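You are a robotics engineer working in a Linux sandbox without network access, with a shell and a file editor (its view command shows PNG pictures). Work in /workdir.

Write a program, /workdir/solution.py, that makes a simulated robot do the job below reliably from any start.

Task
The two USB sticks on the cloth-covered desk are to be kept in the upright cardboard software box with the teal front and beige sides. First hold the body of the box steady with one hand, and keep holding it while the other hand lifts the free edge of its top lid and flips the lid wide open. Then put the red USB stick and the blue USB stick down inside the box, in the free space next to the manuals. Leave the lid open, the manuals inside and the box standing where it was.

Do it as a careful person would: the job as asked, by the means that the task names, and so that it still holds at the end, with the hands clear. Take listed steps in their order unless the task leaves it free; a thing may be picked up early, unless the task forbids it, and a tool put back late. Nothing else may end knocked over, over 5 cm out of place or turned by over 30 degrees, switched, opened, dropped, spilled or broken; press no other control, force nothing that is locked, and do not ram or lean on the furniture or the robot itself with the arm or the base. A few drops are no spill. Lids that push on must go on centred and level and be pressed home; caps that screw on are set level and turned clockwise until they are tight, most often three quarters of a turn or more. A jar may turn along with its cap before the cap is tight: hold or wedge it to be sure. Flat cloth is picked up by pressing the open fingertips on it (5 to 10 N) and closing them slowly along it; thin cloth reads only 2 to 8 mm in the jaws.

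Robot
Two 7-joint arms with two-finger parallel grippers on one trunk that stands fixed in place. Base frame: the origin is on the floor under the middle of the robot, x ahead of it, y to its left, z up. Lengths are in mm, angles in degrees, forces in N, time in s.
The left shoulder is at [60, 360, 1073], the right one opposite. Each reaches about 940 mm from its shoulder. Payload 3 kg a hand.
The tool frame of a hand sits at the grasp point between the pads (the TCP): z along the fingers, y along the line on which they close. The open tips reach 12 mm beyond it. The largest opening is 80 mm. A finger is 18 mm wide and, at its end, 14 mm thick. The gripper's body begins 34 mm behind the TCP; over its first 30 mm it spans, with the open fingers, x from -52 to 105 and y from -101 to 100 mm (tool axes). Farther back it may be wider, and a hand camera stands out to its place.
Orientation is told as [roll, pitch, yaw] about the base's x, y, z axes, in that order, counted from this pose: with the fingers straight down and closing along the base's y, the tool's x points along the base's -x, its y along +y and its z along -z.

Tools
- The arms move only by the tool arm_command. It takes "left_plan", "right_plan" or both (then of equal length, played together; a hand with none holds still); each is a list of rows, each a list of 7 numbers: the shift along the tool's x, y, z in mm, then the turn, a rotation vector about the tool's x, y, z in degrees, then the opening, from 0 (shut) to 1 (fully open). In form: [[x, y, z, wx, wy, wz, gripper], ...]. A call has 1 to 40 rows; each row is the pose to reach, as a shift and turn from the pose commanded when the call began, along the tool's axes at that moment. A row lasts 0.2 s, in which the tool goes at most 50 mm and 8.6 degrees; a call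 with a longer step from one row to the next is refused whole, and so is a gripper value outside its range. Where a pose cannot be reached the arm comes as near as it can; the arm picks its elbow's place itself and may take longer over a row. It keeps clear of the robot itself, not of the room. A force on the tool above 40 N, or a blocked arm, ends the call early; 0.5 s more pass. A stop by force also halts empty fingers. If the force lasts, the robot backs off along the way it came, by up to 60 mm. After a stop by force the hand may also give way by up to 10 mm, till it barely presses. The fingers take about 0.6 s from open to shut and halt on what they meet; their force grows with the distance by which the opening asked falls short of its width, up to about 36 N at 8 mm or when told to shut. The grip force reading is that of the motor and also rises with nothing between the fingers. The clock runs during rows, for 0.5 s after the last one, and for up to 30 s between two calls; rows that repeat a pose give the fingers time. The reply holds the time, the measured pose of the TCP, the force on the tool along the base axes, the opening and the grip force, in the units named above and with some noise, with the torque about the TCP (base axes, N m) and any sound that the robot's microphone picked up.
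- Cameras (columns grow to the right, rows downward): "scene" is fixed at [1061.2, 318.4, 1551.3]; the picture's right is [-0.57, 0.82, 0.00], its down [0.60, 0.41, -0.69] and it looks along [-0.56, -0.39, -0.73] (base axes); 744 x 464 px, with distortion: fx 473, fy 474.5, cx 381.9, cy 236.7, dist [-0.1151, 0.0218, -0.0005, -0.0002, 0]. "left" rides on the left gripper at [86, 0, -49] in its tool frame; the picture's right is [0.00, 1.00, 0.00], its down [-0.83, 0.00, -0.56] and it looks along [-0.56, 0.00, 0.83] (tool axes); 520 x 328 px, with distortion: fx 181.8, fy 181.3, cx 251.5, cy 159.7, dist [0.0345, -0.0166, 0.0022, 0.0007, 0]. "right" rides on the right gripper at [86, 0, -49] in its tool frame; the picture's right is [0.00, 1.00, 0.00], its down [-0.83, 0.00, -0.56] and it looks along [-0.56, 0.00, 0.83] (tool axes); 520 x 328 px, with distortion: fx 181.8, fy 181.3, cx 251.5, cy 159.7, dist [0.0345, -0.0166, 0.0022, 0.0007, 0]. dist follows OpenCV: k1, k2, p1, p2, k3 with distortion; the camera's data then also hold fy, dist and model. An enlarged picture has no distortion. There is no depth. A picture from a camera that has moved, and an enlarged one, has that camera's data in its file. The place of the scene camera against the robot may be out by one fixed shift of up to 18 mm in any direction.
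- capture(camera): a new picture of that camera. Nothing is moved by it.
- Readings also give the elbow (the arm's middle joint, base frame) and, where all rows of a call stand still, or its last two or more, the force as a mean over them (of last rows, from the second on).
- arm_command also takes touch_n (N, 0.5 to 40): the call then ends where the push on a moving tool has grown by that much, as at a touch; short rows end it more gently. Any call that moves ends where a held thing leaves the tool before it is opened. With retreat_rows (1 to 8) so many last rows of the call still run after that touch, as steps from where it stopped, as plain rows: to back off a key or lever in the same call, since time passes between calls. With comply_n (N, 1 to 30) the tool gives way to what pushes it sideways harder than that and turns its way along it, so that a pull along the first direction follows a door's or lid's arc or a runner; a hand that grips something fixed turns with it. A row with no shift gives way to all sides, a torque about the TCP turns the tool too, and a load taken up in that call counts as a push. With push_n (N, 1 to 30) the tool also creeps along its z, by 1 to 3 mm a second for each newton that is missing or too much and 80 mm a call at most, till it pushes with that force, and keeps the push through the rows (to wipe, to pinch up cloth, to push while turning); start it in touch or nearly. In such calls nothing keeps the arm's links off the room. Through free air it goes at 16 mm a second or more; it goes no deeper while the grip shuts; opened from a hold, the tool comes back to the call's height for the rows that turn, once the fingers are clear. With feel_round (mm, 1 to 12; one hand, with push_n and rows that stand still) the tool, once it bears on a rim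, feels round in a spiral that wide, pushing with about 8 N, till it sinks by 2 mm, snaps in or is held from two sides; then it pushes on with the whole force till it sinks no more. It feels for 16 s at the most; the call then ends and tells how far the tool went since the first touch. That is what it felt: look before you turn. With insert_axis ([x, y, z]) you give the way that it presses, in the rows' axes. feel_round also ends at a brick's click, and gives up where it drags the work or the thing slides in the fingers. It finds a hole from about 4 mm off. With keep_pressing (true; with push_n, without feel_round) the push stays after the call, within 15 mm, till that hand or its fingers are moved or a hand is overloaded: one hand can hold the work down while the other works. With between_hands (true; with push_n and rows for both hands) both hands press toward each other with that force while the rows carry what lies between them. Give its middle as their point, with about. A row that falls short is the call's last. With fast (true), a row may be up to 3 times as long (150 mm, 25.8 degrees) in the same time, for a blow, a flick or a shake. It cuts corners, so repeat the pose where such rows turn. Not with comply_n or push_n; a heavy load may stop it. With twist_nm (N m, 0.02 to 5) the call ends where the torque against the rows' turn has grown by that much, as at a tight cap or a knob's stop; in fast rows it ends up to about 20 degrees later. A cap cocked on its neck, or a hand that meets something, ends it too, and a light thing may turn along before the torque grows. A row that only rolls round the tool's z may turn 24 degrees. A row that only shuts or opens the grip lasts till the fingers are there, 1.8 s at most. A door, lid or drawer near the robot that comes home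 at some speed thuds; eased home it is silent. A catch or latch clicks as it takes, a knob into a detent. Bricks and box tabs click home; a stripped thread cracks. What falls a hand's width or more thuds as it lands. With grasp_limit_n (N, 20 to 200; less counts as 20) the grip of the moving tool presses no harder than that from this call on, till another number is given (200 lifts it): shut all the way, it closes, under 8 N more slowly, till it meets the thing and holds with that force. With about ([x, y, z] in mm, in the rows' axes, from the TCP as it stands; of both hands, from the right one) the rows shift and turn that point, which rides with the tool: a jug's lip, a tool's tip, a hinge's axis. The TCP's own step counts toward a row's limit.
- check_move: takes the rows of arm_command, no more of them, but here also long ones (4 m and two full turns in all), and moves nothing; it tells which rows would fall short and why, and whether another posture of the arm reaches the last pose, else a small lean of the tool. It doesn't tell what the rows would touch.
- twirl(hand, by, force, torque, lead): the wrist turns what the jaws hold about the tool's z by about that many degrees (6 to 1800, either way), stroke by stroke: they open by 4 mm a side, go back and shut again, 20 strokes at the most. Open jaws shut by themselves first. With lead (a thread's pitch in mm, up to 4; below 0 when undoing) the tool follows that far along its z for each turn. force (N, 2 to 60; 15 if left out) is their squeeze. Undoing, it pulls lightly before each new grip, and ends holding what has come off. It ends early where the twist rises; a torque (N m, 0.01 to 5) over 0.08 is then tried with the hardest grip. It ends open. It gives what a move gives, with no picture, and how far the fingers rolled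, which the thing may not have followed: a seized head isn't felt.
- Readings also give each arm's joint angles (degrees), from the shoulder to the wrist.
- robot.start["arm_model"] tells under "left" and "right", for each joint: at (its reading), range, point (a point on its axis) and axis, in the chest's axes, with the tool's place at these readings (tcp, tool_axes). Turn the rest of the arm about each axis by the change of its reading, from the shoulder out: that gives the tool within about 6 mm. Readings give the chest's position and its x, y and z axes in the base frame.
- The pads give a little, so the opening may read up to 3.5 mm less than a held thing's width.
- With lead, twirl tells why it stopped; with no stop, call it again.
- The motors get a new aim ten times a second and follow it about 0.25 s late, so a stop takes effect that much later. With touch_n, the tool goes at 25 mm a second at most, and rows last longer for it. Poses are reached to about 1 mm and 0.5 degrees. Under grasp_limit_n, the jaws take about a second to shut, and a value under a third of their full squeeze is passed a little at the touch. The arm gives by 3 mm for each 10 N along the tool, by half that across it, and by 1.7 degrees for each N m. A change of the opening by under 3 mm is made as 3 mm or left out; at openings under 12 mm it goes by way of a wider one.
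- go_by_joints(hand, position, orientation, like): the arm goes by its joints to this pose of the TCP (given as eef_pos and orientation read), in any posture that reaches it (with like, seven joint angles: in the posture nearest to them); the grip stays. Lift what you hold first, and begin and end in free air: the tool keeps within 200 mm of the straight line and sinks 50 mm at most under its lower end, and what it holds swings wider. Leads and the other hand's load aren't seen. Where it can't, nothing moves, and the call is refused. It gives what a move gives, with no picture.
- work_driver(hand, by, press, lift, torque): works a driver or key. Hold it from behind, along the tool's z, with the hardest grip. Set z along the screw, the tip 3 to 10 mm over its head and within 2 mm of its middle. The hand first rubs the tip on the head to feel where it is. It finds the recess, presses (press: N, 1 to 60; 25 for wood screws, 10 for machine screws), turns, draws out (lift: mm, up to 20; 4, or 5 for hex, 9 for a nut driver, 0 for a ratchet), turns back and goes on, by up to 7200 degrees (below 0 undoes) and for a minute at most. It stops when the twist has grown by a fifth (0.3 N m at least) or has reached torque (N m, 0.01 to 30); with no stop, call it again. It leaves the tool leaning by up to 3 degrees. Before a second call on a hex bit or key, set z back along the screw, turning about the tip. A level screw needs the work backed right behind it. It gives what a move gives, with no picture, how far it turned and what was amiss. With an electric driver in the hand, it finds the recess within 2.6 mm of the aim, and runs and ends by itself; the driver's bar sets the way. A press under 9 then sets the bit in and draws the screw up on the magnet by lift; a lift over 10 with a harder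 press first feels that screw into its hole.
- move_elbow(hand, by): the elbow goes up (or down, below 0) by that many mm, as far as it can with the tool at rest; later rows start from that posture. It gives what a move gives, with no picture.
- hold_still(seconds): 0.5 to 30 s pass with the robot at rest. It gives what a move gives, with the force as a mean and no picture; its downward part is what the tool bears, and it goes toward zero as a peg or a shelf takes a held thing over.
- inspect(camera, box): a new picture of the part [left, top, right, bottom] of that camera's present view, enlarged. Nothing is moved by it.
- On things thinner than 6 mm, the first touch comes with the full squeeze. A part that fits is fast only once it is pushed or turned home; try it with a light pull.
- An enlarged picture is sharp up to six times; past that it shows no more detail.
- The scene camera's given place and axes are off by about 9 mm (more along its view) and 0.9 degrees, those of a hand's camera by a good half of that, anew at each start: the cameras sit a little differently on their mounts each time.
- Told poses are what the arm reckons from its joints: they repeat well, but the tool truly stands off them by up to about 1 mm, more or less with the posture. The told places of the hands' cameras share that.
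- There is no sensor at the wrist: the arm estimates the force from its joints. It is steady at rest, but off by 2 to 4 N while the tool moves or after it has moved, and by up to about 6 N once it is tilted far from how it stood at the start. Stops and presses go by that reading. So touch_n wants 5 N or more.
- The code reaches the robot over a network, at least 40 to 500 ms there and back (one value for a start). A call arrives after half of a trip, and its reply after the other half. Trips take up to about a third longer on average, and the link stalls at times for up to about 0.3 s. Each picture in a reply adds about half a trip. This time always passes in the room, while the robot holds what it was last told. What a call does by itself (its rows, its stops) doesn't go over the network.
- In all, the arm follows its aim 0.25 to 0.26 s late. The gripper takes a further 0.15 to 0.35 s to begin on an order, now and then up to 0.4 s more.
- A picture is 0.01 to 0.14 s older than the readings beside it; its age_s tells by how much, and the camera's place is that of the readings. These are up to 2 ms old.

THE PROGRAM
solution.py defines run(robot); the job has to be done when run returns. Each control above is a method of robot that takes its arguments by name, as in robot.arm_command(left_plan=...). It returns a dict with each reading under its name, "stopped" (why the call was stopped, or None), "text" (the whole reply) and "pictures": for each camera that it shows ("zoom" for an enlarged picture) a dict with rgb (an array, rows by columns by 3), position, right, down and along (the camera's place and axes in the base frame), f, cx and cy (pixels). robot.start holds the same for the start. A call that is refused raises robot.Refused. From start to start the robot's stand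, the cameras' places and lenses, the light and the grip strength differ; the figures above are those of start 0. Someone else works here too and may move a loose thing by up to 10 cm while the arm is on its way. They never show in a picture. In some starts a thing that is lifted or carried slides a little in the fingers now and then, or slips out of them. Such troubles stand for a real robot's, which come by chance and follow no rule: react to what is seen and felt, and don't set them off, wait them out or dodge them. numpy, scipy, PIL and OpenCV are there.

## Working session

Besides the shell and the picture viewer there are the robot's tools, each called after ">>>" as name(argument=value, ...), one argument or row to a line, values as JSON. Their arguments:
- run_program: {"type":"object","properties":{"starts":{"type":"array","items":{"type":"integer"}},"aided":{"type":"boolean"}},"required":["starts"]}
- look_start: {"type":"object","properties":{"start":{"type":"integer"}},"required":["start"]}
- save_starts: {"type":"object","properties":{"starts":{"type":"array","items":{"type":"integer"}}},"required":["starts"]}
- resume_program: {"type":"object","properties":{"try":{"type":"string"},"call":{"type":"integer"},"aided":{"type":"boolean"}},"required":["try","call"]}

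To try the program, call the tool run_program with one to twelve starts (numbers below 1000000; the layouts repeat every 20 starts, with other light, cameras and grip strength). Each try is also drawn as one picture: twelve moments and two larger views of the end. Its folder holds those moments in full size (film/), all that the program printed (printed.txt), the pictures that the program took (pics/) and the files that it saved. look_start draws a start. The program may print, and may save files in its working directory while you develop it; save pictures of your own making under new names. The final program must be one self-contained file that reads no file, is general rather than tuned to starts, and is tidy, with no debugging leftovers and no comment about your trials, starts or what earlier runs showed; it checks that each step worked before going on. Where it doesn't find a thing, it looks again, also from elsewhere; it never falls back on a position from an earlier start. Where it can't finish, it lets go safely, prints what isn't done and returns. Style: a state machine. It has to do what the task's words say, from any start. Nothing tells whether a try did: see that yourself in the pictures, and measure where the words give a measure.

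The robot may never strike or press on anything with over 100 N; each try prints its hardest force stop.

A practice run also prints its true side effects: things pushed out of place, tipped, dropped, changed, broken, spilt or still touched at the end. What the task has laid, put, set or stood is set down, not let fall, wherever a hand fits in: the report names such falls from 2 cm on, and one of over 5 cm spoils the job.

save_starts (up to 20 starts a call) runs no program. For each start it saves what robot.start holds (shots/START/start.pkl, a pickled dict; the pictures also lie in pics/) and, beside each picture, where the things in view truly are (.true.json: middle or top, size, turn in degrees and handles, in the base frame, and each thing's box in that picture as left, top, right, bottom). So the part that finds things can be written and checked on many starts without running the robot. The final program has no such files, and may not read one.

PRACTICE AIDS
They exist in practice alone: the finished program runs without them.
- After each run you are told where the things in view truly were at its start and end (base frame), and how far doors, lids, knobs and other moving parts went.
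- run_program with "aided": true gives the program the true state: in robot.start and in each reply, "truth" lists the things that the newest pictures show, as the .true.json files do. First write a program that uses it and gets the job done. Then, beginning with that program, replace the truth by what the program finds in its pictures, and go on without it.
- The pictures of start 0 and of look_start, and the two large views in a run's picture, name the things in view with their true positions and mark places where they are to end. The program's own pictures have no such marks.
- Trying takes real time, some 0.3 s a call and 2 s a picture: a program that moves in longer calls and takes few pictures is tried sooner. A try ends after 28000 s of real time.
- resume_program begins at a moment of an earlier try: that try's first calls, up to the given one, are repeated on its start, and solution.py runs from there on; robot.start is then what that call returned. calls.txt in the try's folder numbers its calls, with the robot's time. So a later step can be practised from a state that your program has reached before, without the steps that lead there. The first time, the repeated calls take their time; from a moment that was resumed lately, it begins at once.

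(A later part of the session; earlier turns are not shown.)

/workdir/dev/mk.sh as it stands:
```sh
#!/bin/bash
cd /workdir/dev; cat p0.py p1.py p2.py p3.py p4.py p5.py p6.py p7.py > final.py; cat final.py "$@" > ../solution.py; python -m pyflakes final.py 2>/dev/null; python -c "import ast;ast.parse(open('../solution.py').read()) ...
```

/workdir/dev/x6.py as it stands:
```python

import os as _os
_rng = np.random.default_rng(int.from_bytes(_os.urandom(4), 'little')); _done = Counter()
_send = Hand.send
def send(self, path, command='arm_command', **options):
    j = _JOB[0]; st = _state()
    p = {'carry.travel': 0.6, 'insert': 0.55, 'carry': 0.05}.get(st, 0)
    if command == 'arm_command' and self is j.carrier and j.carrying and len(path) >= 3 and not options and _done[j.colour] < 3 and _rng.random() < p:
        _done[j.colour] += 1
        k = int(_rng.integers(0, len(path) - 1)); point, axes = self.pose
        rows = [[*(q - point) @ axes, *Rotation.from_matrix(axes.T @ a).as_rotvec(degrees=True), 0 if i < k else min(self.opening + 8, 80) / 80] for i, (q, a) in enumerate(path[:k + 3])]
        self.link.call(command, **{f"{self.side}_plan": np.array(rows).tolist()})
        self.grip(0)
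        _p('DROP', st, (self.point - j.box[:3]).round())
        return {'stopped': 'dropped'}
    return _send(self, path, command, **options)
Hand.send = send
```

```bash
cd /workdir/dev; cat p4.py p5.py p6.py
```

```text
def measure_held(view, colour, hand_pose, last):
    """How the stick sits in the fingers, as its centre and axes in tool axes; None if it is not seen there."""
    point, axes = hand_pose
    centre, body = last

    def held(values):
        pivot = turn(Y, values[3])
        return pivot @ (centre + values[:3] - PINCH) + PINCH, pivot @ body

    def model(values, view, about):
        (now, now_axes), (then, then_axes) = held(values), held(about)
        return stick_outline(point + axes @ now, axes @ now_axes, view, point + axes @ then, axes @ then_axes)

    def fit(slide, pivot):
        start, spread = [*slide * body[:, 0], pivot], np.array([3, 2, 3, 3 if pivot else 0.1])
        return fit_edges([plain], model, start, spread, (24, 14, 7, 4, 3))

    # The camera sees a small pivot poorly, so one is only accepted where no slide explains the picture.
    plain = silhouette(view, colour, point)
    best = fit(0, 0)
    for pivots in ([0], [-12, 12, -25, 25, -40, 40]):
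        if best[1] < 0.65:
            best = max(best, *(fit(*start) for start in product((0, -7, 7), pivots)), key=lambda found: found[1])
    return held(best[0]) if best[1] > 0.5 else None


# ---------------------------------------------------------------- obstacles

def raised_points(views, rows, ground):
    """Points of whatever stands on the ground, by how details shift between views; only the upper rows are used."""
    levels = ground + np.r_[20 - ground, -500, -300, -200, -140, -100, -70, -40, -20, -10, np.arange(-4, 64, 4), np.arange(64, 140, 8)]
    details = [view.soft / (cv2.GaussianBlur(view.soft, (0, 0), 6).mean(-1, keepdims=True) + 25) for view in views]
    details = [detail - cv2.GaussianBlur(detail, (0, 0), 3) for detail in details]
    pixels = grid(np.arange(rows), np.arange(60, views[0].size[0] - 60))[:, ::-1].reshape(rows, -1, 2)
    clouds = []
    for view, detail in zip(views, details):
        rays, own = view.ray(pixels), sample(detail, pixels)
        fall = rays / np.minimum(rays[..., 2:], -0.1)
        costs = np.zeros((len(levels), *pixels.shape[:2]))
        for cost, level in zip(costs, levels):
            for other, image in zip(views, details):
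                if other is not view:
                    seen = other.project(view.eye + fall * (level - view.eye[2]))
                    cost += cv2.GaussianBlur(np.abs(sample(image, seen) - own).mean(-1), (0, 0), 1.5) / (len(views) - 1)
                    cost += 9 * ~(other.shows(seen, 3) & (seen[..., 1] < rows))
        least, height = costs.min(0), levels[costs.argmin(0)]
        flat = costs[levels <= ground + 4].min(0)
        rival = np.where(np.abs(levels[:, None, None] - height) > 16, costs, 9).min(0)
        texture = cv2.GaussianBlur(np.abs(own).mean(-1), (0, 0), 1)
        sure = (least < 0.6 * np.minimum(np.minimum(flat, rival), texture)) & (flat - least > 0.008)
        sure &= (costs[levels == ground][0] < 4) & (height >= ground + 12) & (height < levels[-1])
        slope = np.hypot(*np.linalg.norm(np.gradient(sample(view.soft, pixels), axis=(0, 1)), axis=-1))
        sure &= slope > 0.6 * cv2.dilate(slope, np.ones((9, 9)))
        clouds.append((view.eye + fall * (height[..., None] - view.eye[2]))[sure])
    confirmed = [cloud[KDTree(np.vstack(clouds[:i] + clouds[i + 1:])).query(cloud)[0] < 5] for i, cloud in enumerate(clouds)]
    return np.unique(np.round(np.vstack(confirmed) / 3), axis=0) * 3


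def hand_parts(opening):
    """The hand as cuboids in tool axes, each by two opposite corners."""
    finger = np.array([[(-9.5, 0, -5), (9.5, 14, 12)], [(-10.5, 0, -13), (10.5, 20, -5)], [(-10.5, 0, -34), (10.5, 26, -13)]])
    body = [[(-21, -102, -110), (21, 102, -34)], [(-30, -50, -110), (30, 50, -55)], [(-53, -18, -82), (-21, 18, -42)],
            [(21, -8, -98), (90, 8, -62)], [(74, -18, -84), (112, 18, -46)],
            [(-35, -110, -160), (35, 110, -100)], [(-46, -46, -260), (46, 46, -108)]]
    finger = finger + Y * opening / 2
    return np.concatenate([finger, finger * [1, -1, 1], body])


def headroom(obstacles, pose, opening, margin):
    """How far the hand can sink from the pose until it comes within the margin of an obstacle; below 0 if it is too low.

    Only the fingers may come closer than 3 mm.
    """
    point, axes = pose
    parts = hand_parts(opening)
    margin = np.where(parts[:, :1, 2:] < -34, max(margin, 3), margin)
    up = np.where(np.abs(axes[2]) < 1e-6, 1e-6, axes[2])
    middle = (parts.mean(1)[:, None] - (obstacles - point) @ axes) / up
    half = (np.ptp(parts, axis=1)[:, None] / 2 + margin) / np.abs(up)
    enter, leave = (middle - half).max(-1), (middle + half).min(-1)
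    return enter[enter < leave].min(initial=1000)


# ---------------------------------------------------------------- the robot

class Trouble(Exception):
    """A step did not go as planned."""


def require(condition, otherwise):
    if not condition:
        raise Trouble(otherwise)


class Arm:
    """The kinematics and the bulk of one arm."""

    SEEDS = [(15, 50, 10, 80, forearm, 40, wrist) for forearm in (-50, 55) for wrist in (-130, -40, 50)] + [(78, 79, -78, 98, 12, 68, 95)]

    def __init__(self, start, side):
        model = start["arm_model"][side]
        chest, origin = np.transpose(start["chest axes"]), np.array(start["chest position"])
        self.rest, (self.low, self.high) = np.array(model["at"]), np.transpose(model["range"])
        self.pivots, self.hinges = model["point"] @ chest.T + origin, unit(model["axis"] @ chest.T)
        self.tcp, self.tool = chest @ model["tcp"] + origin, chest @ np.transpose(model["tool_axes"])
        self.mirror = 1 if side == "left" else -1

    def forward(self, joints):
        """The tool's pose, and a point and the direction of each joint's axis."""
        steps = Rotation.from_rotvec(self.hinges * (joints - self.rest)[:, None], degrees=True).as_matrix()
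        axes, shift, pivots, hinges = np.eye(3), np.zeros(3), [], []
        for pivot, hinge, step in zip(self.pivots, self.hinges, steps):
            pivots.append(axes @ pivot + shift)
            hinges.append(axes @ hinge)
            shift, axes = shift + axes @ (pivot - step @ pivot), axes @ step
        return axes @ self.tcp + shift, axes @ self.tool, np.array(pivots), np.array(hinges)

    def inverse(self, pose, seed, centring=20):
        """Joints near the seed that reach the pose, drawn away from their limits; or None."""
        joints = np.array(seed, float)
        for count in range(70):
            point, axes, pivots, hinges = self.forward(joints)
            error = np.r_[pose[0] - point, 300 * Rotation.from_matrix(pose[1] @ axes.T).as_rotvec()]
            pull = centring * (count < 35)
            if np.linalg.norm(error) < 0.5 and not pull:
                return joints
            jacobian = np.vstack([np.cross(hinges, point - pivots).T, 300 * hinges.T])
            damped = jacobian.T @ np.linalg.inv(jacobian @ jacobian.T + 25 * np.eye(6))
            outward = ((2 * joints - self.low - self.high) / (self.high - self.low)) ** 5
            step = np.degrees(damped @ error) - pull * (np.eye(7) - damped @ jacobian) @ outward
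            joints = np.clip(joints + step * 15 / max(np.abs(step).max(), 15), self.low + 5, self.high - 5)
        return None

    def within_reach(self, pose):
        point, z = pose[0], pose[1][:, 2]
        flange = point - 207 * z - self.pivots[0]
        return np.hypot(flange @ z, np.linalg.norm(np.cross(flange, z)) - 88) < 716

    def clears(self, joints, obstacles, ground):
        """Whether forearm and wrist, taken as balls, stay off the obstacles and well above the ground."""
        point, axes, pivots, hinges = self.forward(joints)
        wrist, forearm, aside = pivots[5], -self.mirror * hinges[4], -self.mirror * hinges[5]
        centres, radii = map(np.array, zip(
            (pivots[3], 75), (wrist - 300 * forearm, 62), (wrist - 200 * forearm, 62), (wrist - 100 * forearm + 85 * aside, 40),
            (wrist + 75 * aside, 56), (wrist, 56), (point - 252 * axes[:, 2], 50), (point - 207 * axes[:, 2], 52)))
        gaps = centres[:, None] - obstacles
        gaps[..., 2] = np.maximum(gaps[..., 2], 0)
        return np.all(np.minimum(np.linalg.norm(gaps, axis=-1).min(1, initial=1000), centres[:, 2] - ground - 50) > radii + 8)

    def follow(self, poses, joints, obstacles, ground):
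        """The joints once the arm has gone straight through the poses; None if it cannot, or would touch something."""
        for pose in between(poses, 50, 12):
            joints = None if joints is None else self.inverse(pose, joints, centring=0)
            if joints is None or not self.clears(joints, obstacles, ground):
                return None
        return joints

    def posture(self, poses, seeds, obstacles, ground):
        """Joints for the first pose from which the arm can go on through the others; or None."""
        if all(map(self.within_reach, poses)):
            for seed in seeds:
                joints = self.follow(poses[::-1], self.inverse(poses[-1], seed), obstacles, ground)
                if joints is not None:
                    return joints
        return None


class Link:
    """Calls to the robot, and the newest readings."""

    def __init__(self, robot):
        self.robot, self.readings = robot, robot.start

    def call(self, name, **arguments):
        try:
            reply = getattr(self.robot, name)(**arguments)
        except self.robot.Refused as refusal:
            raise Trouble(f"{name} was refused: {refusal}") from refusal
        if "left_eef_pos" in reply:
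            self.readings = reply
        return reply

    def capture(self, camera):
        return self.call("capture", camera=camera)["pictures"][camera]


class Hand:
    """One arm with its gripper and its camera."""

    def __init__(self, link, side):
        self.link, self.side, self.arm = link, side, Arm(link.robot.start, side)
        self.asked_opening = self.opening
        self.camera = None               # a view in tool axes

    point = property(lambda self: np.array(self.link.readings[f"{self.side}_eef_pos"]))
    axes = property(lambda self: matrix_of(self.link.readings[f"{self.side}_orientation"]))
    pose = property(lambda self: (self.point, self.axes))
    opening = property(lambda self: self.link.readings[f"{self.side}_opening"])
    joints = property(lambda self: np.array(self.link.readings[f"{self.side}_joint angles"]))

    def calibrate(self, picture):
        """Settles where the camera sits on the hand; tells whether it saw the fingers well."""
        view = View(picture)
        place, share = camera_place(view, *self.pose, self.opening)
        view.eye = place if share > 0.5 else (view.eye - self.point) @ self.axes
        view.axes = self.axes.T @ view.axes
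        self.camera = view
        return share > 0.5

    def look(self, target=None, span=None):
        """A new view: all of it, or a part round the target that is about span wide there."""
        if target is None:
            picture = self.link.capture(self.side)
        else:
            target, size = (target - self.point) @ self.axes, self.camera.size
            half = size / 2 * np.clip(span * self.camera.scale_at(target) / size[0], 0.17, 1)
            middle = np.clip(self.camera.project(target), half, size - half)
            box = np.round(np.r_[middle - half, middle + half]).astype(int).tolist()
            picture = self.link.call("inspect", camera=self.side, box=box)["pictures"]["zoom"]
        return View(picture, self.point + self.axes @ self.camera.eye)

    def send(self, path, command="arm_command", **options):
        point, axes = self.pose
        rows = [[*(p - point) @ axes, *Rotation.from_matrix(axes.T @ a).as_rotvec(degrees=True), min(self.asked_opening / 80, 1)]
                for p, a in path]
        return self.link.call(command, **{f"{self.side}_plan": np.array(rows).tolist()}, **options)

    def reaches(self, poses):
        """Whether the arm can go straight through the poses without a change of posture."""
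        return "every row is in reach" in self.send(between([self.pose, *poses], 400, 30)[1:], "check_move")["text"]

    def move(self, *poses, step=40, **options):
        """Goes straight through the poses; gives why it was stopped, or None."""
        path = between([self.pose, *poses], step, 7.5)[1:]
        for first in range(0, len(path), 40):
            stopped = self.send(path[first:first + 40], **options)["stopped"]
            if stopped:
                return stopped
        return None

    def confirm(self, pose, stopped):
        require(not stopped, stopped)
        there = np.linalg.norm(self.point - pose[0]) < 5 and angle_between(self.axes, pose[1]) < 3
        require(there, f"the {self.side} hand fell short of its aim")

    def go(self, *poses, **options):
        self.confirm(poses[-1], self.move(*poses, **options))

    def rise_to(self, height):
        """Goes straight up, and draws in only where the arm's reach ends."""
        point, axes = self.pose
        inward, path = unit((self.arm.pivots[0] - point) * [1, 1, 0]), []
        while point[2] < height - 5:
            point = np.r_[point[:2], min(point[2] + 24, height)]
            while not self.arm.within_reach((point, axes)):
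                point = point + 2 * inward
            path.append((point, axes))
        if path:
            self.go(*path)

    def swing(self, pose, joints):
        """Goes to the pose by the joints, in the posture nearest to the given one."""
        require(joints is not None, f"the {self.side} hand cannot reach its aim")
        reply = self.link.call("go_by_joints", hand=self.side, position=pose[0].tolist(),
                               orientation=orientation_of(pose[1]).tolist(), like=joints.tolist())
        self.confirm(pose, reply["stopped"])

    def grip(self, opening, **options):
        self.asked_opening = opening
        self.send([self.pose] * 8, **options)


# ---------------------------------------------------------------- ways to take a stick and to put it in

MARGIN_COSTS = {10: 2, 6: 3.3, 3: 10.7, 0: 25, -2.5: 35}


def leaning(tilt, heading=0.0):
    """Tool axes with the fingers down and tilted toward the heading, and the camera on that side."""
    return turn(Z, heading) @ turn(Y, -tilt) @ FLIPPED


def raised(pose, height):
    return pose[0] + height * Z, pose[1]


def at_level(pose, level):
    return np.r_[pose[0][:2], level], pose[1]


@dataclass(frozen=True)
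class Grasp:
    """A way to take a stick, tilted so that it will point into the gap."""
    side: str
    quarter: int                         # the heading, in quarter turns from the stick's; odd: across its longer side
    tilt: float
    skew: float
    roll: float
    behind: float                        # from the stick's middle back to the hand

    def by_ends(self, stick):
        return self.quarter % 2 == 1 and not stick.upright

    def centred(self, stick):
        return self.behind == (2 if stick.upright or self.by_ends(stick) else 10)

    def suits(self, stick):
        """Whether both pads get enough of the stick."""
        if stick.upright or self.by_ends(stick):
            steady = abs(self.tilt) > 15 or (stick.upright and self.behind < 10)
            return steady and self.behind in (2, 8, 10) and not self.roll and abs(self.skew) < 20
        if abs(self.skew) > 20:
            return self.behind in (10, 2) and not self.roll
        return self.behind in (10, -10, 18) or (self.behind == 24 and self.tilt > 25 and not self.roll)

    def width(self, stick):
        return 2 * stick.half_sizes[1 - self.quarter % 2] + PLUG * self.by_ends(stick)

    def opening(self, stick):
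        return 80 if self.by_ends(stick) else self.width(stick) + max(17, abs(self.skew))

    def heading(self, stick):
        return stick.pose[3] + 90 * self.quarter

    def pose(self, stick):
        """The hand's pose when its fingertips touch the ground beside the stick, or flank the top of an upright one."""
        axes = turn(Z, self.heading(stick) + self.skew) @ turn(X, self.roll) @ leaning(self.tilt)
        tips = grid([-9, 9], np.array([-1, 1]) * (self.opening(stick) / 2 + 12), [12]) @ axes.T
        behind = self.behind * np.sign(self.tilt) * turn(Z, self.heading(stick)) @ X
        level = stick.top - 17 if stick.upright else stick.ground
        return np.r_[stick.pose[:2] - behind[:2], level - tips[:, 2].min()], axes

    def held(self, stick):
        """The stick's centre and axes in tool axes, once the pads have drawn it straight."""
        point, axes = replace(self, skew=0).pose(stick)
        centre, body = stick.frame()
        return (centre - point) @ axes * [1, 0, 1], axes.T @ body


def grasps(stick, nearer_side, failed):
    """All grasps as (cost, grasp, margin to keep from other things), the best first and those like failed ones later."""
    choices = []
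    for values in product(("left", "right"), range(4), (28, 35, 20, 40, 12, 4, -20), (0, 8, -8, 16, -16, 28, -28),
                          (0, 6, -6, 10, -10), (10, 2, 8, -10, 18, 24)):
        grasp = Grasp(*values)
        if grasp.suits(stick):
            cost = (abs(abs(grasp.tilt) - 29) / 8 + 2 * (grasp.tilt < 0) + abs(grasp.skew) / 10 + 6 * (abs(grasp.skew) > 20)
                    + abs(grasp.roll) + 5 * (not grasp.centred(stick)) + 2 * (grasp.behind > 20) + 4 * grasp.by_ends(stick)
                    + 5 * (grasp.side != nearer_side) - np.cos(np.radians(grasp.heading(stick))))
            alike = [other for other in failed if (other.side, other.quarter) == (grasp.side, grasp.quarter)]
            cost += sum(1.5 + 3 * (other.tilt == grasp.tilt) + 2 * (other.behind == grasp.behind) for other in alike)
            choices += [(cost + extra, grasp, margin) for margin, extra in MARGIN_COSTS.items()]
    return sorted(choices, key=lambda choice: choice[0])


@dataclass(frozen=True)
class Insertion:
    """A way to lower a held stick into the gap, with its broad face along the gap."""
    along: float                         # where along the gap
    face: float
    spin: float
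    lean: float
    across: float = 0                    # from the middle of the gap

    def pose(self, box, gap, held):
        """The hand's pose when the stick's lower end is level with the rim."""
        centre, body = held
        stick_axes = turn(Z, box[3]) @ turn(X, self.lean) @ turn(Y, self.spin) @ turn(X, self.face)
        lower_end = -stick_axes @ (STICK * np.round(stick_axes[2]))
        axes = stick_axes @ body.T
        return placed(box, [self.along, gap + self.across, 0])[0, 0] - lower_end - axes @ centre, axes


def insertion_depth(obstacles, pose, openings):
    return min(18, *(headroom(obstacles, pose, opening, 3) for opening in openings))


def insertions(box, gap, held, obstacles, openings, along):
    """The insertions that get the stick below the rim, the best first."""
    choices = []
    for values in product((along, -along), (90, -90), (90, -90, 0, 180), (0, 10, -10)):
        insertion = Insertion(*values)
        pose = insertion.pose(box, gap, held)
        depth = insertion_depth(obstacles, pose, openings)
        if depth > -4 and pose[1][2, 2] < 0.1:
            toward_front = pose[1][:, 2] @ turn(Z, box[3]) @ Y
            choices.append((abs(insertion.lean) + 4 * (insertion.along != along) + 3 * toward_front - depth, insertion))
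    return [choice[1] for choice in sorted(choices, key=lambda choice: choice[0])]
```

```bash
cd /workdir/dev; sed -n 1,270p p7.py
```

```text
# ---------------------------------------------------------------- the job

TRIES = 20                               # of each state, for each stick
SHIFTS, REGRIPS, LOOKS = 8, 4, 4         # for each stick
EASY_GRASP, FAIR_GRASP = 5.6, 15         # costs; a stick with no easy grasp is first shifted to a better place
WIDE_OPEN = 135
SIDEWAYS = leaning(90)
PARKED = {"left": np.array([520.0, 560.0, 1200.0]), "right": np.array([520.0, -560.0, 1200.0])}
UPRIGHT_POSTURE = {"left": (15, 10, 5, 95, 0, 80, -150), "right": (5, 18, 6, 92, -2, 70, -168)}
HOLDING_POSTURE = (72, 66, -27, 69, -95, 53, -39)

# Places in the box's axes.
HOLD = np.array([20 - HALF_LENGTH, 0, -75])
BEFORE_HOLD = HOLD + [-80, 0, 20]
ASIDE = np.array([-150, 200, 60])
OVERHEAD = np.array([-5, -18, 170])
HINGE = np.array([-5, -HALF_WIDTH, 0])
SEARCH_PLACES = [(x, y, -BOX_HEIGHT) for y in (320, 60, 580, -200) for x in (30, -110, 170)]
ALONG_GAP = {"red": 25, "blue": -25}


@dataclass(frozen=True)
class Plan:
    grasp: Grasp
    route: tuple
    shift: Stick = None                  # where the stick is set down, if it is not carried to the box


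class Job:
    """The state machine. Each state does one step, checks it and gives the next state, or raises Trouble."""

    def __init__(self, robot):
        self.link = Link(robot)
        self.left, self.right = Hand(self.link, "left"), Hand(self.link, "right")
        self.box, self.lid = None, 0.0
        self.pattern, self.gap, self.floor = None, None, None
        self.at_box = False              # the left hand is at the box, or on its way there
        self.waiting, self.stowed = ["red", "blue"], []
        self.first_seen = {}             # by colour: the stick and the obstacles round it
        self.last_seen = {}              # by colour: a point
        self.desk = np.inf               # its height, once a stick has been seen on it from close by
        self.options = {}                # the grasps that are not yet ruled out, in order
        self.plan, self.failed_grasps, self.failed_insertions = None, [], []
        self.tries = Counter()
        self.stick, self.obstacles = None, np.empty((0, 3))
        self.carrier, self.grasp, self.held, self.insertion = self.left, None, None, None

    @property
    def colour(self):
        return self.waiting[0] if self.waiting else None

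    @property
    def carrying(self):
        return self.grasp is not None and self.carrier.asked_opening == 0 and self.carrier.opening > 6

    def run(self):
        after_trouble = {self.hold_box: self.find_box, self.pick: self.find_stick,
                         self.shift: self.regain, self.carry: self.regain, self.insert: self.regain}
        state = self.calibrate
        while state:
            self.tries[state, self.colour] += 1
            try:
                state = state() if self.tries[state, self.colour] <= TRIES else self.give_up(state)
            except Trouble as trouble:
                print(f"{state.__name__}: {trouble}")
                state = after_trouble.get(state, state)
        undone = ["open the lid"] if self.lid < WIDE_OPEN else []
        undone += [f"put the {colour} stick in the box" for colour in ALONG_GAP if colour not in self.stowed]
        print("Not done: " + ", ".join(undone) if undone else "Done: the lid is open and both sticks are in the box.")

    def give_up(self, state):
        print(f"{state.__name__}: given up")
        if state == self.withdraw:
            return None
        if self.gap is None:
            return self.withdraw
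        with suppress(Trouble):
            self.put_back()
        return self.withdraw if self.carrying else self.next_stick()

    def next_stick(self):
        self.waiting.pop(0)
        self.failed_grasps, self.failed_insertions = [], []
        return self.find_stick if self.waiting else self.withdraw

    # ------------------------------------------------------------ moving about

    def by_box(self, offset, axes=FLIPPED):
        return placed(self.box, offset)[0, 0], turn(Z, self.box[3]) @ axes

    def safe_level(self, start, end):
        """How high a hand must be to swing from one point to another."""
        near_box = np.linalg.norm(np.linspace(start, end, 20)[:, :2] - self.box[:2], axis=1).min() < 205
        return self.box[2] + (160 if near_box else 60)

    def surroundings(self):
        return np.r_[self.obstacles, box_points(self.box, self.lid, self.gap)]

    def route(self, hand, poses, ground):
        """The poses, led by a safe one above the first, a posture there that reaches them all, and the ground; or None."""
        poses = [at_level(poses[0], max(self.safe_level(hand.point, poses[0][0]), poses[0][0][2])), *poses]
        joints = hand.arm.posture(poses, [hand.joints, *Arm.SEEDS], self.surroundings(), ground)
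        return None if joints is None else (poses, joints, ground)

    def travel(self, hand, route):
        """Goes to the beginning of a route: straight if the arm's posture allows, else drawn in and by the joints."""
        require(route, f"the {hand.side} hand cannot reach its aim")
        poses, joints, ground = route
        self.park(self.right if hand is self.left else self.left)
        hand.rise_to(self.safe_level(hand.point, poses[0][0]))
        if hand.arm.follow([hand.pose, *poses], hand.joints, self.surroundings(), ground) is not None and hand.reaches(poses):
            hand.go(poses[0])
        else:
            if hand.point[0] > poses[0][0][0] + 30:
                hand.move((np.r_[poses[0][0][0], hand.point[1:]], hand.axes))
            try:
                hand.swing(poses[0], joints)
            except Trouble:
                if self.carrying:
                    raise
                self.park(hand)
                hand.swing(poses[0], joints)

    def park(self, hand):
        pose = PARKED[hand.side], FLIPPED
        if np.linalg.norm(hand.point - pose[0]) > 10:
            if self.box is not None:
                hand.rise_to(self.safe_level(hand.point, pose[0]))
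            hand.swing(pose, hand.arm.inverse(pose, UPRIGHT_POSTURE[hand.side]))

    def leave_box(self):
        if self.at_box:
            self.left.grip(80)
            back = turn(Z, self.box[3]) @ X * (local(self.box, self.left.point)[0] - BEFORE_HOLD[0])
            self.left.go((self.left.point - back, self.left.axes), self.by_box(ASIDE, SIDEWAYS))
            self.at_box = False

    def view_from_above(self, shift=(0, 0, 0), span=340):
        self.right.rise_to(self.box[2] + 60)
        self.right.go(self.by_box(OVERHEAD + shift))
        return self.right.look(self.by_box([0, -20, 0])[0], span)

    def locate_box(self):
        """Measures the box from above with the right hand's camera, from elsewhere if need be; gives the view."""
        for shift, span in (((0, 0, 0), 340), ((30, 0, 50), 560), ((10, 40, 30), 560)):
            view = self.view_from_above(shift, span)
            box = measure_box(view, self.box, self.pattern)
            if box is not None:
                self.box = box
                return view
        raise Trouble("the box is not seen from above")

    # ------------------------------------------------------------ states: the box

    def calibrate(self):
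        for hand in (self.left, self.right):
            if not hand.calibrate(self.link.robot.start["pictures"][hand.side]):
                hand.grip(80)
                hand.calibrate(self.link.capture(hand.side))
        return self.find_box

    def find_box(self):
        self.leave_box()
        views = [View(self.link.capture("scene")), self.left.look(), self.right.look()]
        for place in (None, (560, -120, 1220), (560, -400, 1220), (700, -300, 1220), (500, -250, 1150)):
            self.park(self.right)
            if place:
                self.right.go((np.array(place), leaning(20)))
                views = [views[0], *views[-2:], self.right.look()]
            rough, score = search_box(views)
            if score > 2.2:
                self.right.go((rough[:3] + [15, -18, 200], FLIPPED))
                box = measure_box(self.right.look(rough[:3], 420), rough, height_known=False)
                if box is not None:
                    self.box = box
                    return self.hold_box
        raise Trouble("the box is not found")

    def hold_box(self):
        aside = self.by_box(ASIDE, SIDEWAYS)
        self.park(self.right)
        self.left.swing(aside, self.left.arm.inverse(aside, HOLDING_POSTURE))
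        self.at_box = True
        self.left.go(self.by_box(BEFORE_HOLD, SIDEWAYS), step=30)
        for short in (45, 0):
            self.locate_box()
            self.left.go(self.by_box(HOLD - short * X, SIDEWAYS), step=10, touch_n=8)
        self.locate_box()
        require(np.linalg.norm(local(self.box, self.left.point) - HOLD) < 7, "the box has moved")
        self.left.grip(0, grasp_limit_n=20)
        require(self.holding_box(), "the fingers did not close on the box")
        return self.open_lid

    def holding_box(self):
        return abs(self.left.opening - 2 * HALF_WIDTH) < 5

    def open_lid(self):
        """One pad pushes against the lid's free edge, rolls it up by friction and then sweeps it over."""
        view = self.locate_box() if self.lid < 10 else self.view_from_above()
        angle = lid_angle(view, self.box)
        require(angle is not None, "the lid is not made out")
        self.lid = angle
        if angle >= WIDE_OPEN:
            self.pattern = top_pattern(view, self.box)[0]
            return self.let_go
        require(self.holding_box(), "the box is no longer held")
        axes = turn(X, 5) @ FLIPPED

        def pad_at(angle, radius, out=0.0, depth=4):
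            return self.by_box(HINGE + turn(X, angle) @ Y * radius + out * Y - axes @ [0, -40, depth], axes)

        start = pad_at(max(angle, 0), 2 * HALF_WIDTH, out=7 if angle < 40 else 15)
        self.right.go(raised(start, 30))
        self.right.go(start, step=5, touch_n=8)
        if angle < 40:
            require(self.right.move(pad_at(max(angle, 0), 2 * HALF_WIDTH, out=-10), step=1, touch_n=5), "the lid's edge is not felt")
            radius = np.linalg.norm((local(self.box, self.right.point) + axes @ [0, -40, 4] - HINGE)[1:])
            self.lid = 40
            self.right.go(*[pad_at(a, radius) for a in np.linspace(max(angle, 0), 40, 11)[1:]], step=2)
        self.right.go(*[pad_at(a, 48, depth=12) for a in np.linspace(max(angle, 50), 162, 15)], step=8)
        return self.open_lid

    def let_go(self):
        self.leave_box()
        view = self.locate_box()
        gap = find_gap(view, self.box)
        require(gap is not None, "no free space is seen beside the manuals")
        self.pattern, self.gap = top_pattern(view, self.box)[0], gap
        self.floor = self.look_into_gap()
        return self.find_stick

    def look_into_gap(self):
        return gap_floor(self.right.look(self.by_box([0, self.gap, -BOX_HEIGHT])[0], 260), self.box, self.gap)

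    # ------------------------------------------------------------ states: the sticks

    def scan(self, target):
        """Three views from above the target; gives the hand that took them, its poses and the views."""
        hand = self.left if local(self.box, target)[1] > -60 else self.right
        outward = unit((target - hand.arm.pivots[0]) * [1, 1, 0])
        aside = np.cross(Z, outward)
        for back, tilt in ((55, 25), (95, 25), (55, 5), (135, 25), (175, 25), (215, 25), (255, 25), (15, 5), (-25, 5)):
            middle = np.r_[target[:2], max(self.box[2] + 60, target[2] + 140)] - back * outward
            poses = [(middle + shift, leaning(tilt, bearing(outward))) for shift in (50 * aside, -50 * outward, -50 * aside)]
            route = self.route(hand, poses, self.box[2] - BOX_HEIGHT)
            if route:
                break
        self.travel(hand, route)
        views = []
        for pose in poses:
            hand.go(pose)
            views.append(hand.look().whitened())
        return hand, poses, views

    def recognise(self, hand, views, colour):
        """The stick of that colour in the views, confirmed by a closer look; or None."""
        tested = []
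        for score, guess in search_stick(views, colour, self.box[2] + np.arange(-BOX_HEIGHT - 135, 10, 6)):
            # From above, an upright stick looks like a key of the keyboard; but it reaches higher over the desk.
            likely = score > 0.75 and guess.ground > self.desk - 13 if guess.upright else score > 0.5
            new = all(np.linalg.norm((guess.centre - other.centre)[:2]) > 20 or guess.upright != other.upright for other in tested)
            if likely and new and len(tested) < 3:
                tested.append(guess)
                stick = fit_stick([hand.look(guess.centre, 150)], colour, guess)
                if stick:
                    return stick
        return None

    def find_stick(self):
        """Looks where the stick was last seen, then all over the desk."""
```

```bash
cd /workdir/dev; sed -n 271,520p p7.py
```

```text
        self.obstacles = np.empty((0, 3))
        places = [self.last_seen[self.colour]] if self.colour in self.last_seen else []
        places += list(placed(self.box, SEARCH_PLACES)[0])
        for _ in range(len(places) + 4):
            if not places:
                break
            hand, poses, views = self.scan(places[0])
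            sticks = {colour: self.recognise(hand, views, colour) for colour in self.waiting}
            self.last_seen.update({colour: stick.centre for colour, stick in sticks.items() if stick})
            stick = sticks.pop(self.colour)
            if not stick:
                places.pop(0)
            elif np.linalg.norm((stick.centre - places[0])[:2]) > 40:
                places.insert(0, stick.centre)
            else:
                if self.stick and np.linalg.norm((stick.centre - self.stick.centre)[:2]) > 15:
                    self.failed_grasps = []
                close = [hand.look(stick.centre, 150)]
                hand.go(poses[0])
                self.stick = fit_stick(close + [hand.look(stick.centre, 150)], self.colour, stick)
                require(self.stick, f"the {self.colour} stick did not stay where it was")
                points = raised_points(views, int(hand.camera.project([11, 0, 13])[1]), self.stick.ground)
                others = [other.top_points() for other in sticks.values() if other]
                self.obstacles = np.vstack([points[~self.stick.covers(points)], *others])
                self.first_seen.setdefault(self.colour, (self.stick, self.obstacles))
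                return self.choose
        print(f"The {self.colour} stick is not found.")
        return self.next_stick()

    def obstacles_near(self, stick):
        points = self.surroundings()
        return points[(np.linalg.norm(points[:, :2] - stick.pose[:2], axis=1) < 330) & (points[:, 2] > stick.ground + 7)]

    def feasible_grasps(self, most, places):
        """The grasps up to that cost that can hold the stick at each of the places, with their routes; the best first."""
        obstacles, tested = list(map(self.obstacles_near, places)), set()

        def room(grasp, margin, k):
            hand, pose = getattr(self, grasp.side), grasp.pose(places[k])
            return hand.arm.within_reach(pose) and headroom(obstacles[k], pose, grasp.opening(self.stick), margin) > 0

        for option in [option for option in self.options if option[0] <= most]:
            _, grasp, margin = option
            if not room(grasp, margin, 0):
                del self.options[option]
            elif grasp not in tested and all(room(grasp, max(margin, 3), k) for k in range(1, len(places))):
                tested.add(grasp)
                poses = [grasp.pose(place) for place in places]
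                way = poses if len(poses) == 1 else self.hop(grasp, *poses)
                route = self.route(getattr(self, grasp.side), way, min(place.ground for place in places))
                if route:
                    yield grasp, route

    def hop(self, grasp, start, end):
        """The poses that take a held stick from start to end, just high enough to clear what lies between."""
        obstacles, opening = self.obstacles_near(self.stick), grasp.width(self.stick)
        level = max(pose[0][2] - min(headroom(obstacles, pose, opening, 3), 0) for pose in between([start, end], 10, 8))
        level += 45 if self.stick.upright else 10
        return [start, at_level(start, level), at_level(end, level), end]

    def plan_carry(self, most):
        for grasp, route in self.feasible_grasps(most, [self.stick]):
            if self.plan_insertion(getattr(self, grasp.side), grasp, grasp.held(self.stick)):
                return Plan(grasp, route)
        return None

    def plan_shift(self):
        """A plan to move the stick back to where it lay at first, or part of that way over the desk; or None."""
        home, obstacles = self.first_seen[self.colour]
        back = home.pose - self.stick.pose
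        back[2:] = home.ground - self.stick.ground, (back[3] + 90) % 180 - 90
        if self.tries[self.shift, self.colour] >= SHIFTS or np.linalg.norm(back) < 20:
            return None
        self.obstacles = np.r_[self.obstacles, obstacles[~self.stick.covers(obstacles)]]
        ways = [back * [1, 1, 0, 1] * part for part in (1, 0.7, 0.4)] if abs(back[2]) < 16 else [back, back * [1, 1, 1, 0]]
        for most, way in product((FAIR_GRASP, np.inf), ways):
            place = replace(self.stick, pose=self.stick.pose + way)
            for grasp, route in self.feasible_grasps(most, [self.stick, place]):
                return Plan(grasp, route, place)
        return None

    def choose(self):
        nearer_side = "left" if local(self.box, self.stick.centre)[1] > -40 else "right"
        self.options = dict.fromkeys(grasps(self.stick, nearer_side, self.failed_grasps))
        self.plan = self.plan_carry(np.inf if self.stick.upright else EASY_GRASP) or self.plan_shift() or self.plan_carry(np.inf)
        if self.plan:
            return self.pick
        print(f"No grasp reaches the {self.colour} stick.")
        self.tries["no grasp", self.colour] += 1
        return self.find_stick if self.tries["no grasp", self.colour] < LOOKS else self.next_stick()

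    def pick(self):
        grasp, planned = self.plan.grasp, self.stick
        hand = self.carrier = getattr(self, grasp.side)
        self.failed_grasps.append(grasp)
        self.travel(hand, self.plan.route)
        self.grasp, hand.asked_opening = grasp, grasp.opening(self.stick)
        for height in (70, 30 if planned.upright else 25):
            hand.go(raised(grasp.pose(self.stick), height), touch_n=10)
            stick, share = measure_stick([hand.look(self.stick.centre, 130)], self.colour, self.stick)
            off = stick.pose - planned.pose
            require(share > 0.6 and np.linalg.norm(off[:2]) < 8 and abs(off[3]) < 10, f"the {self.colour} stick is no longer where it was")
            self.stick = stick
        self.desk = min(self.desk, self.stick.ground)
        pose = grasp.pose(self.stick)
        hand.go(raised(pose, 12), step=5, touch_n=8)
        hand.move(pose if planned.upright else raised(pose, -6), step=1, touch_n=6)
        require(hand.point[2] < pose[0][2] + 5, "the fingertips did not come down beside the stick")
        if grasp.roll:
            hand.move(raised(hand.pose, -abs(grasp.roll) / 6))       # the lower finger rises as it closes
        hand.grip(0, grasp_limit_n=200)
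        if abs(hand.opening - grasp.width(self.stick)) > 3.5:
            hand.grip(grasp.opening(self.stick))
            raise Trouble("the fingers did not close on the stick")
        self.failed_grasps.pop()
        self.held, self.failed_insertions = grasp.held(self.stick), []
        return self.shift if self.plan.shift else self.carry

    def shift(self):
        *way, end = self.hop(self.grasp, self.carrier.pose, self.grasp.pose(self.plan.shift))
        self.carrier.go(*way[1:], raised(end, 10), step=5, touch_n=10)
        self.stick = self.plan.shift
        return self.set_down()

    def set_down(self):
        self.carrier.move(raised(self.grasp.pose(self.stick), -14), step=1.5, touch_n=6)
        self.carrier.grip(self.grasp.opening(self.stick))
        self.carrier.move(raised(self.carrier.pose, 30), step=8)
        self.last_seen[self.colour] = self.stick.centre
        return self.find_stick

    def sits_well(self):
        """Measures how the stick sits in the fingers; tells whether that is good enough to go on."""
        hand = self.carrier
        require(self.carrying, "the stick has slipped out")
        centre, body = self.grasp.held(self.stick)
        held = measure_held(hand.look(hand.point + hand.axes @ self.held[0], 130), self.colour, hand.pose, self.held)
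        self.held = held or self.held
        downward = -self.grasp.pose(self.stick)[1][2]
        firm = held is not None and (held[0] - centre) @ downward < 4.5 and angle_between(body, held[1]) < 8
        return firm or self.tries[self.put_back, self.colour] >= REGRIPS

    def insertion_poses(self, insertion, grasp, held):
        """Far from the box, near it, where the stick meets the rim, and where it is let go."""
        entry = insertion.pose(self.box, self.gap, held)
        depth = insertion_depth(box_points(self.box, self.lid, self.gap), entry, self.openings(grasp))
        back = -unit(entry[1][:, 2] * [1, 1, 0])
        front = turn(Z, self.box[3]) @ Y
        near = at_level((entry[0] + 140 * back, entry[1]), max(self.box[2] + 60, entry[0][2] + 35))
        far = near[0] + (95 * back if abs(back @ front) > 0.5 else 235 * front), near[1]
        return far, near, entry, raised(entry, -depth)

    def openings(self, grasp):
        return grasp.width(self.stick), grasp.opening(self.stick)

    def plan_insertion(self, hand, grasp, held):
        obstacles = box_points(self.box, self.lid, self.gap)
        for insertion in insertions(self.box, self.gap, held, obstacles, self.openings(grasp), ALONG_GAP[self.colour])[:6]:
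            poses = self.insertion_poses(insertion, grasp, held)
            route = insertion not in self.failed_insertions and self.route(hand, poses, self.box[2] - BOX_HEIGHT)
            if route:
                return insertion, route
        return None

    def carry(self):
        self.carrier.rise_to(self.box[2] + 60)
        if not self.sits_well():
            print(f"The {self.colour} stick has slid in the fingers.")
            return self.put_back
        plan = self.plan_insertion(self.carrier, self.grasp, self.held)
        if not plan:
            print(f"The {self.colour} stick cannot be put in as it is held.")
            self.failed_grasps.append(self.grasp)
            return self.put_back
        self.insertion, route = plan
        self.failed_insertions.append(self.insertion)
        self.travel(self.carrier, route)
        return self.insert

    def insert(self):
        """Lowers the stick into the gap, a little to either side if it meets something, and lets go once it is in."""
        hand = self.carrier

        def poses(across=0):
            return self.insertion_poses(replace(self.insertion, across=across), self.grasp, self.held)

        hand.go(poses()[1], step=30)
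        if hand is self.left:
            self.locate_box()
            self.park(self.right)
        hand.go(poses()[1], at_level(poses()[2], poses()[1][0][2]), step=25)
        for across in (0, 5, -5, 9, -9):
            require(self.sits_well(), "the stick has slid in the fingers")
            _, _, entry, inside = poses(across)
            require(inside[0][2] < entry[0][2] + 4, "the stick has turned in the fingers")
            hand.go(raised(entry, 25), raised(entry, 15), step=5, touch_n=8)
            stopped = hand.move(inside, step=2, touch_n=6)
            require(self.carrying, "the stick has slipped out")
            if hand.point[2] < (entry[0][2] - 12 if stopped else inside[0][2] + 3):
                hand.grip(self.grasp.opening(self.stick))
                return self.check_stick
            hand.go(raised(entry, 25), step=10)
        raise Trouble("the stick does not go into the gap")

    def regain(self):
        """After trouble with a stick in hand: tries again if it is still there, else looks for it."""
        self.carrier.rise_to(self.box[2] + 60)
        if self.carrying:
            return self.carry
        self.last_seen[self.colour] = np.r_[self.carrier.point[:2], self.stick.pose[2]]
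        return self.check_stick if np.linalg.norm(self.carrier.point[:2] - self.box[:2]) < 120 else self.find_stick

    def put_back(self):
        if not self.carrying:
            return self.find_stick
        pose = self.grasp.pose(self.stick)
        self.travel(self.carrier, self.route(self.carrier, [pose], self.stick.ground))
        self.carrier.move(raised(pose, 45), touch_n=8)
        return self.set_down()

    def check_stick(self):
        hand = self.carrier
        hand.rise_to(self.box[2] + 65)
        hand.go(self.insertion_poses(self.insertion, self.grasp, self.held)[0])
        if hand is self.right:
            self.park(hand)
        view = self.locate_box()
        on_top = [stick for score, stick in search_stick([view], self.colour, self.box[2] + np.arange(-9, 4, 4)) if score > 0.4 and not stick.upright]
        floor, before = self.look_into_gap(), self.floor
        self.floor = floor
        if not on_top and floor_change(before, floor) > 3:
            self.stowed.append(self.colour)
            return self.next_stick()
        print(f"The {self.colour} stick is not in the gap.")
        self.last_seen[self.colour] = self.box[:3]
        return self.find_stick

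    def withdraw(self):
        if self.box is not None:
            self.right.rise_to(self.box[2] + 120)
            self.leave_box()
            self.left.rise_to(self.box[2] + 60)
        self.park(self.right)
        return None


def run(robot):
    Job(robot).run()
```

```bash
cd /workdir; dev/mk.sh wrap.py x6.py; rm -f dev/scans.pkl; df -h /workdir | tail -1; du -sh runs
```

```text
1470 final.py
/dev/vda        252G  5.3G   76G   7% /
3.9G	runs
```

>>> run_program(
  starts=[102,103,110,105],
  aided=true,
)

```text
start 102: the program ran to its end; ended at 355 s after 377 calls; force stops 0; side effects: stick on the floor; picture: runs/024_start102/film.png
truly, at the start (base frame, mm): software box middle [650.0, -239.0, 868.0], turned 180.0 degrees; software box lid middle [650.0, -239.0, 937.0], turned to -0.0 degrees (shut 0.0, open 170.0); usb stick middle [815.0, 0.0, 755.0], turned -90.0 degrees; usb stick middle [575.0, 180.0, 755.0], turned -90.0 degrees; handbook cover middle [661.0, -220.0, 799.0], turned to -0.0 degrees (shut 0.0, open 175.0); handbook middle [660.0, -220.0, 787.0], turned -91.0 degrees
truly, at the end (base frame, mm): 
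truly, parts that move: software box lid turns from 0 (shut) to 170 (open) degrees: -0 at the start, -0 to 166.2 on the way, 166.2 at the end; handbook cover turns from 0 (shut) to 175 (open) degrees: -0 at the start, -0 to -0 on the way, -0 at the end; course book cover turns from 0 (shut) to 175 (open) degrees: -0 at the start, -0 to -0 on the way, -0 at the end; right mouse button slides from 0 (shut) to 1 (open) mm: -0 at the start, -0 to -0 on the way, -0 at the end; scroll wheel turns from 0 (shut) to 360 (open) degrees: -0 at the start, -0 to -0 on the way, -0 at the end; left mouse button slides from 0 (shut) to 1 (open) mm: -0 at the start, -0 to -0 on the way, -0 at the end; keypad enter key slides from 0 (shut) to 2 (open) mm: -0 at the start, -0 to -0 on the way, -0 at the end; keypad dot key slides from 0 (shut) to 2 (open) mm: -0 at the start, -0 to -0 on the way, -0 at the end
plan [808.  -0. 755.   0.] flat left 0 28 8 0 10 
carry: the left hand fell short of its aim
DROP carry.travel [ 57. 231.  65.]
DROP carry.travel [ 57. 231.  65.]
carry: dropped
The red stick is not found.
plan [568. 180. 755.   0.] flat left 0 28 0 0 10 
DROP carry.travel [-44. 287.  64.]
carry: dropped
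The blue stick is not found.
Not done: put the red stick in the box, put the blue stick in the box
t 354.7

start 103: the program ran to its end; ended at 570 s after 471 calls; force stops 0; side effects: stick on the floor; picture: runs/024_start103/film.png
truly, at the start (base frame, mm): software box middle [700.0, -239.0, 868.0], turned 180.0 degrees; software box lid middle [700.0, -239.0, 937.0], turned to -0.0 degrees (shut 0.0, open 170.0); usb stick middle [865.0, 0.0, 755.0], turned -90.0 degrees; usb stick middle [625.0, 180.0, 755.0], turned -90.0 degrees; computer mouse middle [677.0, 55.0, 770.0], turned -84.0 degrees; left mouse button middle [710.0, 74.0, 774.0], slid to -0.0 (shut 0.0, open 1.0); right mouse button middle [713.0, 44.0, 774.0], slid to -0.0 (shut 0.0, open 1.0)
truly, at the end (base frame, mm): software box middle [700.0, -241.0, 868.0], turned 180.0 degrees; software box lid middle [700.0, -297.0, 945.0], turned to 164.0 degrees (shut 0.0, open 170.0); usb stick middle [709.0, -98.0, 759.0], turned 81.0 degrees
truly, parts that move: software box lid turns from 0 (shut) to 170 (open) degrees: -0 at the start, -0 to 164 on the way, 164 at the end; left mouse button slides from 0 (shut) to 1 (open) mm: -0 at the start, -0 to -0 on the way, -0 at the end; right mouse button slides from 0 (shut) to 1 (open) mm: -0 at the start, -0 to -0 on the way, -0 at the end; handbook cover turns from 0 (shut) to 175 (open) degrees: -0 at the start, -0 to -0 on the way, -0 at the end; scroll wheel turns from 0 (shut) to 360 (open) degrees: -0 at the start, -0 to -0 on the way, -0 at the end; keypad enter key slides from 0 (shut) to 2 (open) mm: -0 at the start, -0 to -0 on the way, -0 at the end; keypad dot key slides from 0 (shut) to 2 (open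) mm: -0 at the start, -0 to -0 on the way, -0 at the end; keypad plus key slides from 0 (shut) to 2 (open) mm: -0 at the start, -0 to -0 on the way, -0 at the end
plan [858.  -1. 757.  -0.] flat left 0 28 -16 0 10 
DROP insert [ 25. 132.  66.]
DROP insert [ 25. 132.  66.]
insert: dropped
plan [ 720. -100.  783.    0.] upright right 3 4 0 0 8 
pick: the red stick is no longer where it was
plan [ 720. -100.  779.    0.] upright right 3 20 0 0 10 
pick: the red stick is no longer where it was
plan [ 720. -100.  780.    1.] upright left 3 35 0 0 10 
DROP insert [-24. 133.  78.]
insert: dropped
The red stick is not found.
plan [618. 178. 755.  -0.] flat left 0 28 0 0 10 
carry: stopped in row 8 (left hand): the held thing left the tool; the commanded pose is now the measured one
The blue stick is not found.
Not done: put the red stick in the box, put the blue stick in the box
t 569.9

start 110: the program ran to its end; ended at 726 s after 414 calls; force stops 0; side effects: stick on the floor; picture: runs/024_start110/film.png
truly, at the start (base frame, mm): software box middle [650.0, -289.0, 868.0], turned 180.0 degrees; software box lid middle [650.0, -289.0, 937.0], turned to -0.0 degrees (shut 0.0, open 170.0); usb stick middle [815.0, -50.0, 755.0], turned -90.0 degrees; usb stick middle [575.0, 130.0, 755.0], turned -90.0 degrees
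truly, at the end (base frame, mm): software box middle [650.0, -290.0, 868.0], turned -179.0 degrees; software box lid middle [651.0, -347.0, 945.0], turned to 164.4 degrees (shut 0.0, open 170.0); manual middle [650.0, -290.0, 867.0], turned -179.0 degrees
truly, parts that move: software box lid turns from 0 (shut) to 170 (open) degrees: -0 at the start, -0 to 164.4 on the way, 164.4 at the end; handbook cover turns from 0 (shut) to 175 (open) degrees: -0 at the start, -0 to -0 on the way, -0 at the end; right mouse button slides from 0 (shut) to 1 (open) mm: -0 at the start, -0 to -0 on the way, -0 at the end; scroll wheel turns from 0 (shut) to 360 (open) degrees: -0 at the start, -0 to -0 on the way, -0 at the end; left mouse button slides from 0 (shut) to 1 (open) mm: -0 at the start, -0 to -0 on the way, -0 at the end; keypad enter key slides from 0 (shut) to 2 (open) mm: -0 at the start, -0 to -0 on the way, -0 at the end; keypad dot key slides from 0 (shut) to 2 (open) mm: -0 at the start, -0 to -0 on the way, -0 at the end; keypad plus key slides from 0 (shut) to 2 (open) mm: -0 at the start, -0 to -0 on the way, -0 at the end
plan [808. -50. 761.   1.] flat left 0 28 8 0 10 
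DROP carry [148. 242. -53.]
carry: dropped
plan [811. -47. 756.  11.] flat left 0 28 0 0 10 
carry: stopped in row 7 (left hand): the held thing left the tool; the commanded pose is now the measured one
plan [810. -48. 761.  11.] flat left 0 28 0 0 10 
plan [568. 131. 758.   1.] flat left 0 28 0 0 10 
DROP insert [-28. 134.  64.]
insert: dropped
plan [ 623. -147.  784.    1.] upright left 3 28 0 0 10 
DROP carry [-26. 153.  37.]
carry: dropped
plan [ 578. -144.  762.   10.] on edge left 3 28 0 0 2 [568. 131. 762.   1.]
pick: the blue stick is no longer where it was
plan [ 579. -144.  763.    9.] on edge left 1 -20 8 0 2 [568. 131. 763.   1.]
plan [561. 132. 760.  -1.] on edge left 0 28 0 0 10 
pick: the fingertips did not come down beside the stick
plan [562. 131. 760.  -1.] on edge left 2 28 0 0 10 
DROP carry.travel [-172.  424.   59.]
insert: the stick has slipped out
The blue stick is not in the gap.
The blue stick is not found.
Not done: put the blue stick in the box
t 726.2

start 105: the program ran to its end; ended at 914 s after 679 calls; force stops 0; side effects: none; picture: runs/024_start105/film.png
truly, at the start (base frame, mm): software box middle [650.0, -239.0, 868.0], turned 180.0 degrees; software box lid middle [650.0, -239.0, 937.0], turned to -0.0 degrees (shut 0.0, open 170.0); usb stick middle [815.0, 0.0, 755.0], turned -90.0 degrees; usb stick middle [575.0, 180.0, 755.0], turned -90.0 degrees; handbook cover middle [661.0, -220.0, 799.0], turned to -0.0 degrees (shut 0.0, open 175.0); handbook middle [660.0, -220.0, 787.0], turned -91.0 degrees; course book middle [660.0, -221.0, 762.0], turned -91.0 degrees
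truly, at the end (base frame, mm): software box middle [650.0, -240.0, 868.0], turned -180.0 degrees; software box lid middle [650.0, -297.0, 945.0], turned to 164.1 degrees (shut 0.0, open 170.0); usb stick middle [610.0, -97.0, 759.0], turned 160.0 degrees; usb stick middle [623.0, -257.0, 831.0], turned 0.0 degrees; right mouse button middle [663.0, 44.0, 774.0], slid to -0.0 (shut 0.0, open 1.0); computer mouse middle [627.0, 55.0, 770.0], turned -84.0 degrees; left mouse button middle [660.0, 74.0, 774.0], slid to -0.0 (shut 0.0, open 1.0); manual middle [650.0, -223.0, 867.0], turned -180.0 degrees; mouse mat middle [613.0, 32.0, 751.0], turned -90.0 degrees; manual middle [650.0, -240.0, 867.0], turned -180.0 degrees; handbook cover middle [661.0, -220.0, 799.0], turned to -0.0 degrees (shut 0.0, open 175.0); handbook middle [660.0, -220.0, 787.0], turned -91.0 degrees; course book cover middle [660.0, -221.0, 775.0], turned to -0.0 degrees (shut 0.0, open 175.0); course book middle [660.0, -221.0, 762.0], turned -91.0 degrees; mouse cord middle [794.0, 109.0, 753.0]; keypad enter key middle [645.0, 247.0, 759.0], slid to -0.0 (shut 0.0, open 2.0)
truly, parts that move: software box lid turns from 0 (shut) to 170 (open) degrees: -0 at the start, -0 to 164.1 on the way, 164.1 at the end; handbook cover turns from 0 (shut) to 175 (open) degrees: -0 at the start, -0 to -0 on the way, -0 at the end; right mouse button slides from 0 (shut) to 1 (open) mm: -0 at the start, -0 to -0 on the way, -0 at the end; scroll wheel turns from 0 (shut) to 360 (open) degrees: -0 at the start, -0 to -0 on the way, -0 at the end; left mouse button slides from 0 (shut) to 1 (open) mm: -0 at the start, -0 to -0 on the way, -0 at the end; keypad enter key slides from 0 (shut) to 2 (open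) mm: -0 at the start, -0 to -0 on the way, -0 at the end; keypad dot key slides from 0 (shut) to 2 (open) mm: -0 at the start, -0 to -0 on the way, -0 at the end; keypad plus key slides from 0 (shut) to 2 (open) mm: -0 at the start, -0 to -0 on the way, -0 at the end
plan [811.  -2. 756.   0.] flat left 0 28 8 0 10 
DROP carry.travel [ 55. 234.  64.]
DROP carry.travel [ 55. 234.  64.]
carry: dropped
plan [643. -89. 762.  15.] on edge left 3 28 -16 0 10 [760. -28. 762.   5.]
pick: the red stick is no longer where it was
plan [643. -89. 760.  15.] on edge left 1 -20 -16 0 10 [760. -28. 760.   5.]
pick: the fingers did not close on the stick
plan [629. -97. 751.   7.] upright left 3 20 8 0 2 
pick: the red stick is no longer where it was
find_stick: the red stick did not stay where it was
find_stick: the red stick did not stay where it was
The red stick is not found.
plan [570. 179. 756.   0.] flat left 0 28 0 0 10 
DROP carry.travel [-71. 364.  62.]
DROP carry.travel [-71. 364.  62.]
carry: dropped
plan [637. 113. 759. -69.] flat left 0 28 0 0 10 
DROP insert [-26. 131.  66.]
insert: dropped
plan [ 651. -146.  804.  -40.] flat left 2 -20 -16 0 10 [570. 179. 756.   0.]
plan [574. 175. 755. -16.] flat left 0 28 0 0 10 
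Not done: put the red stick in the box
t 913.5
```

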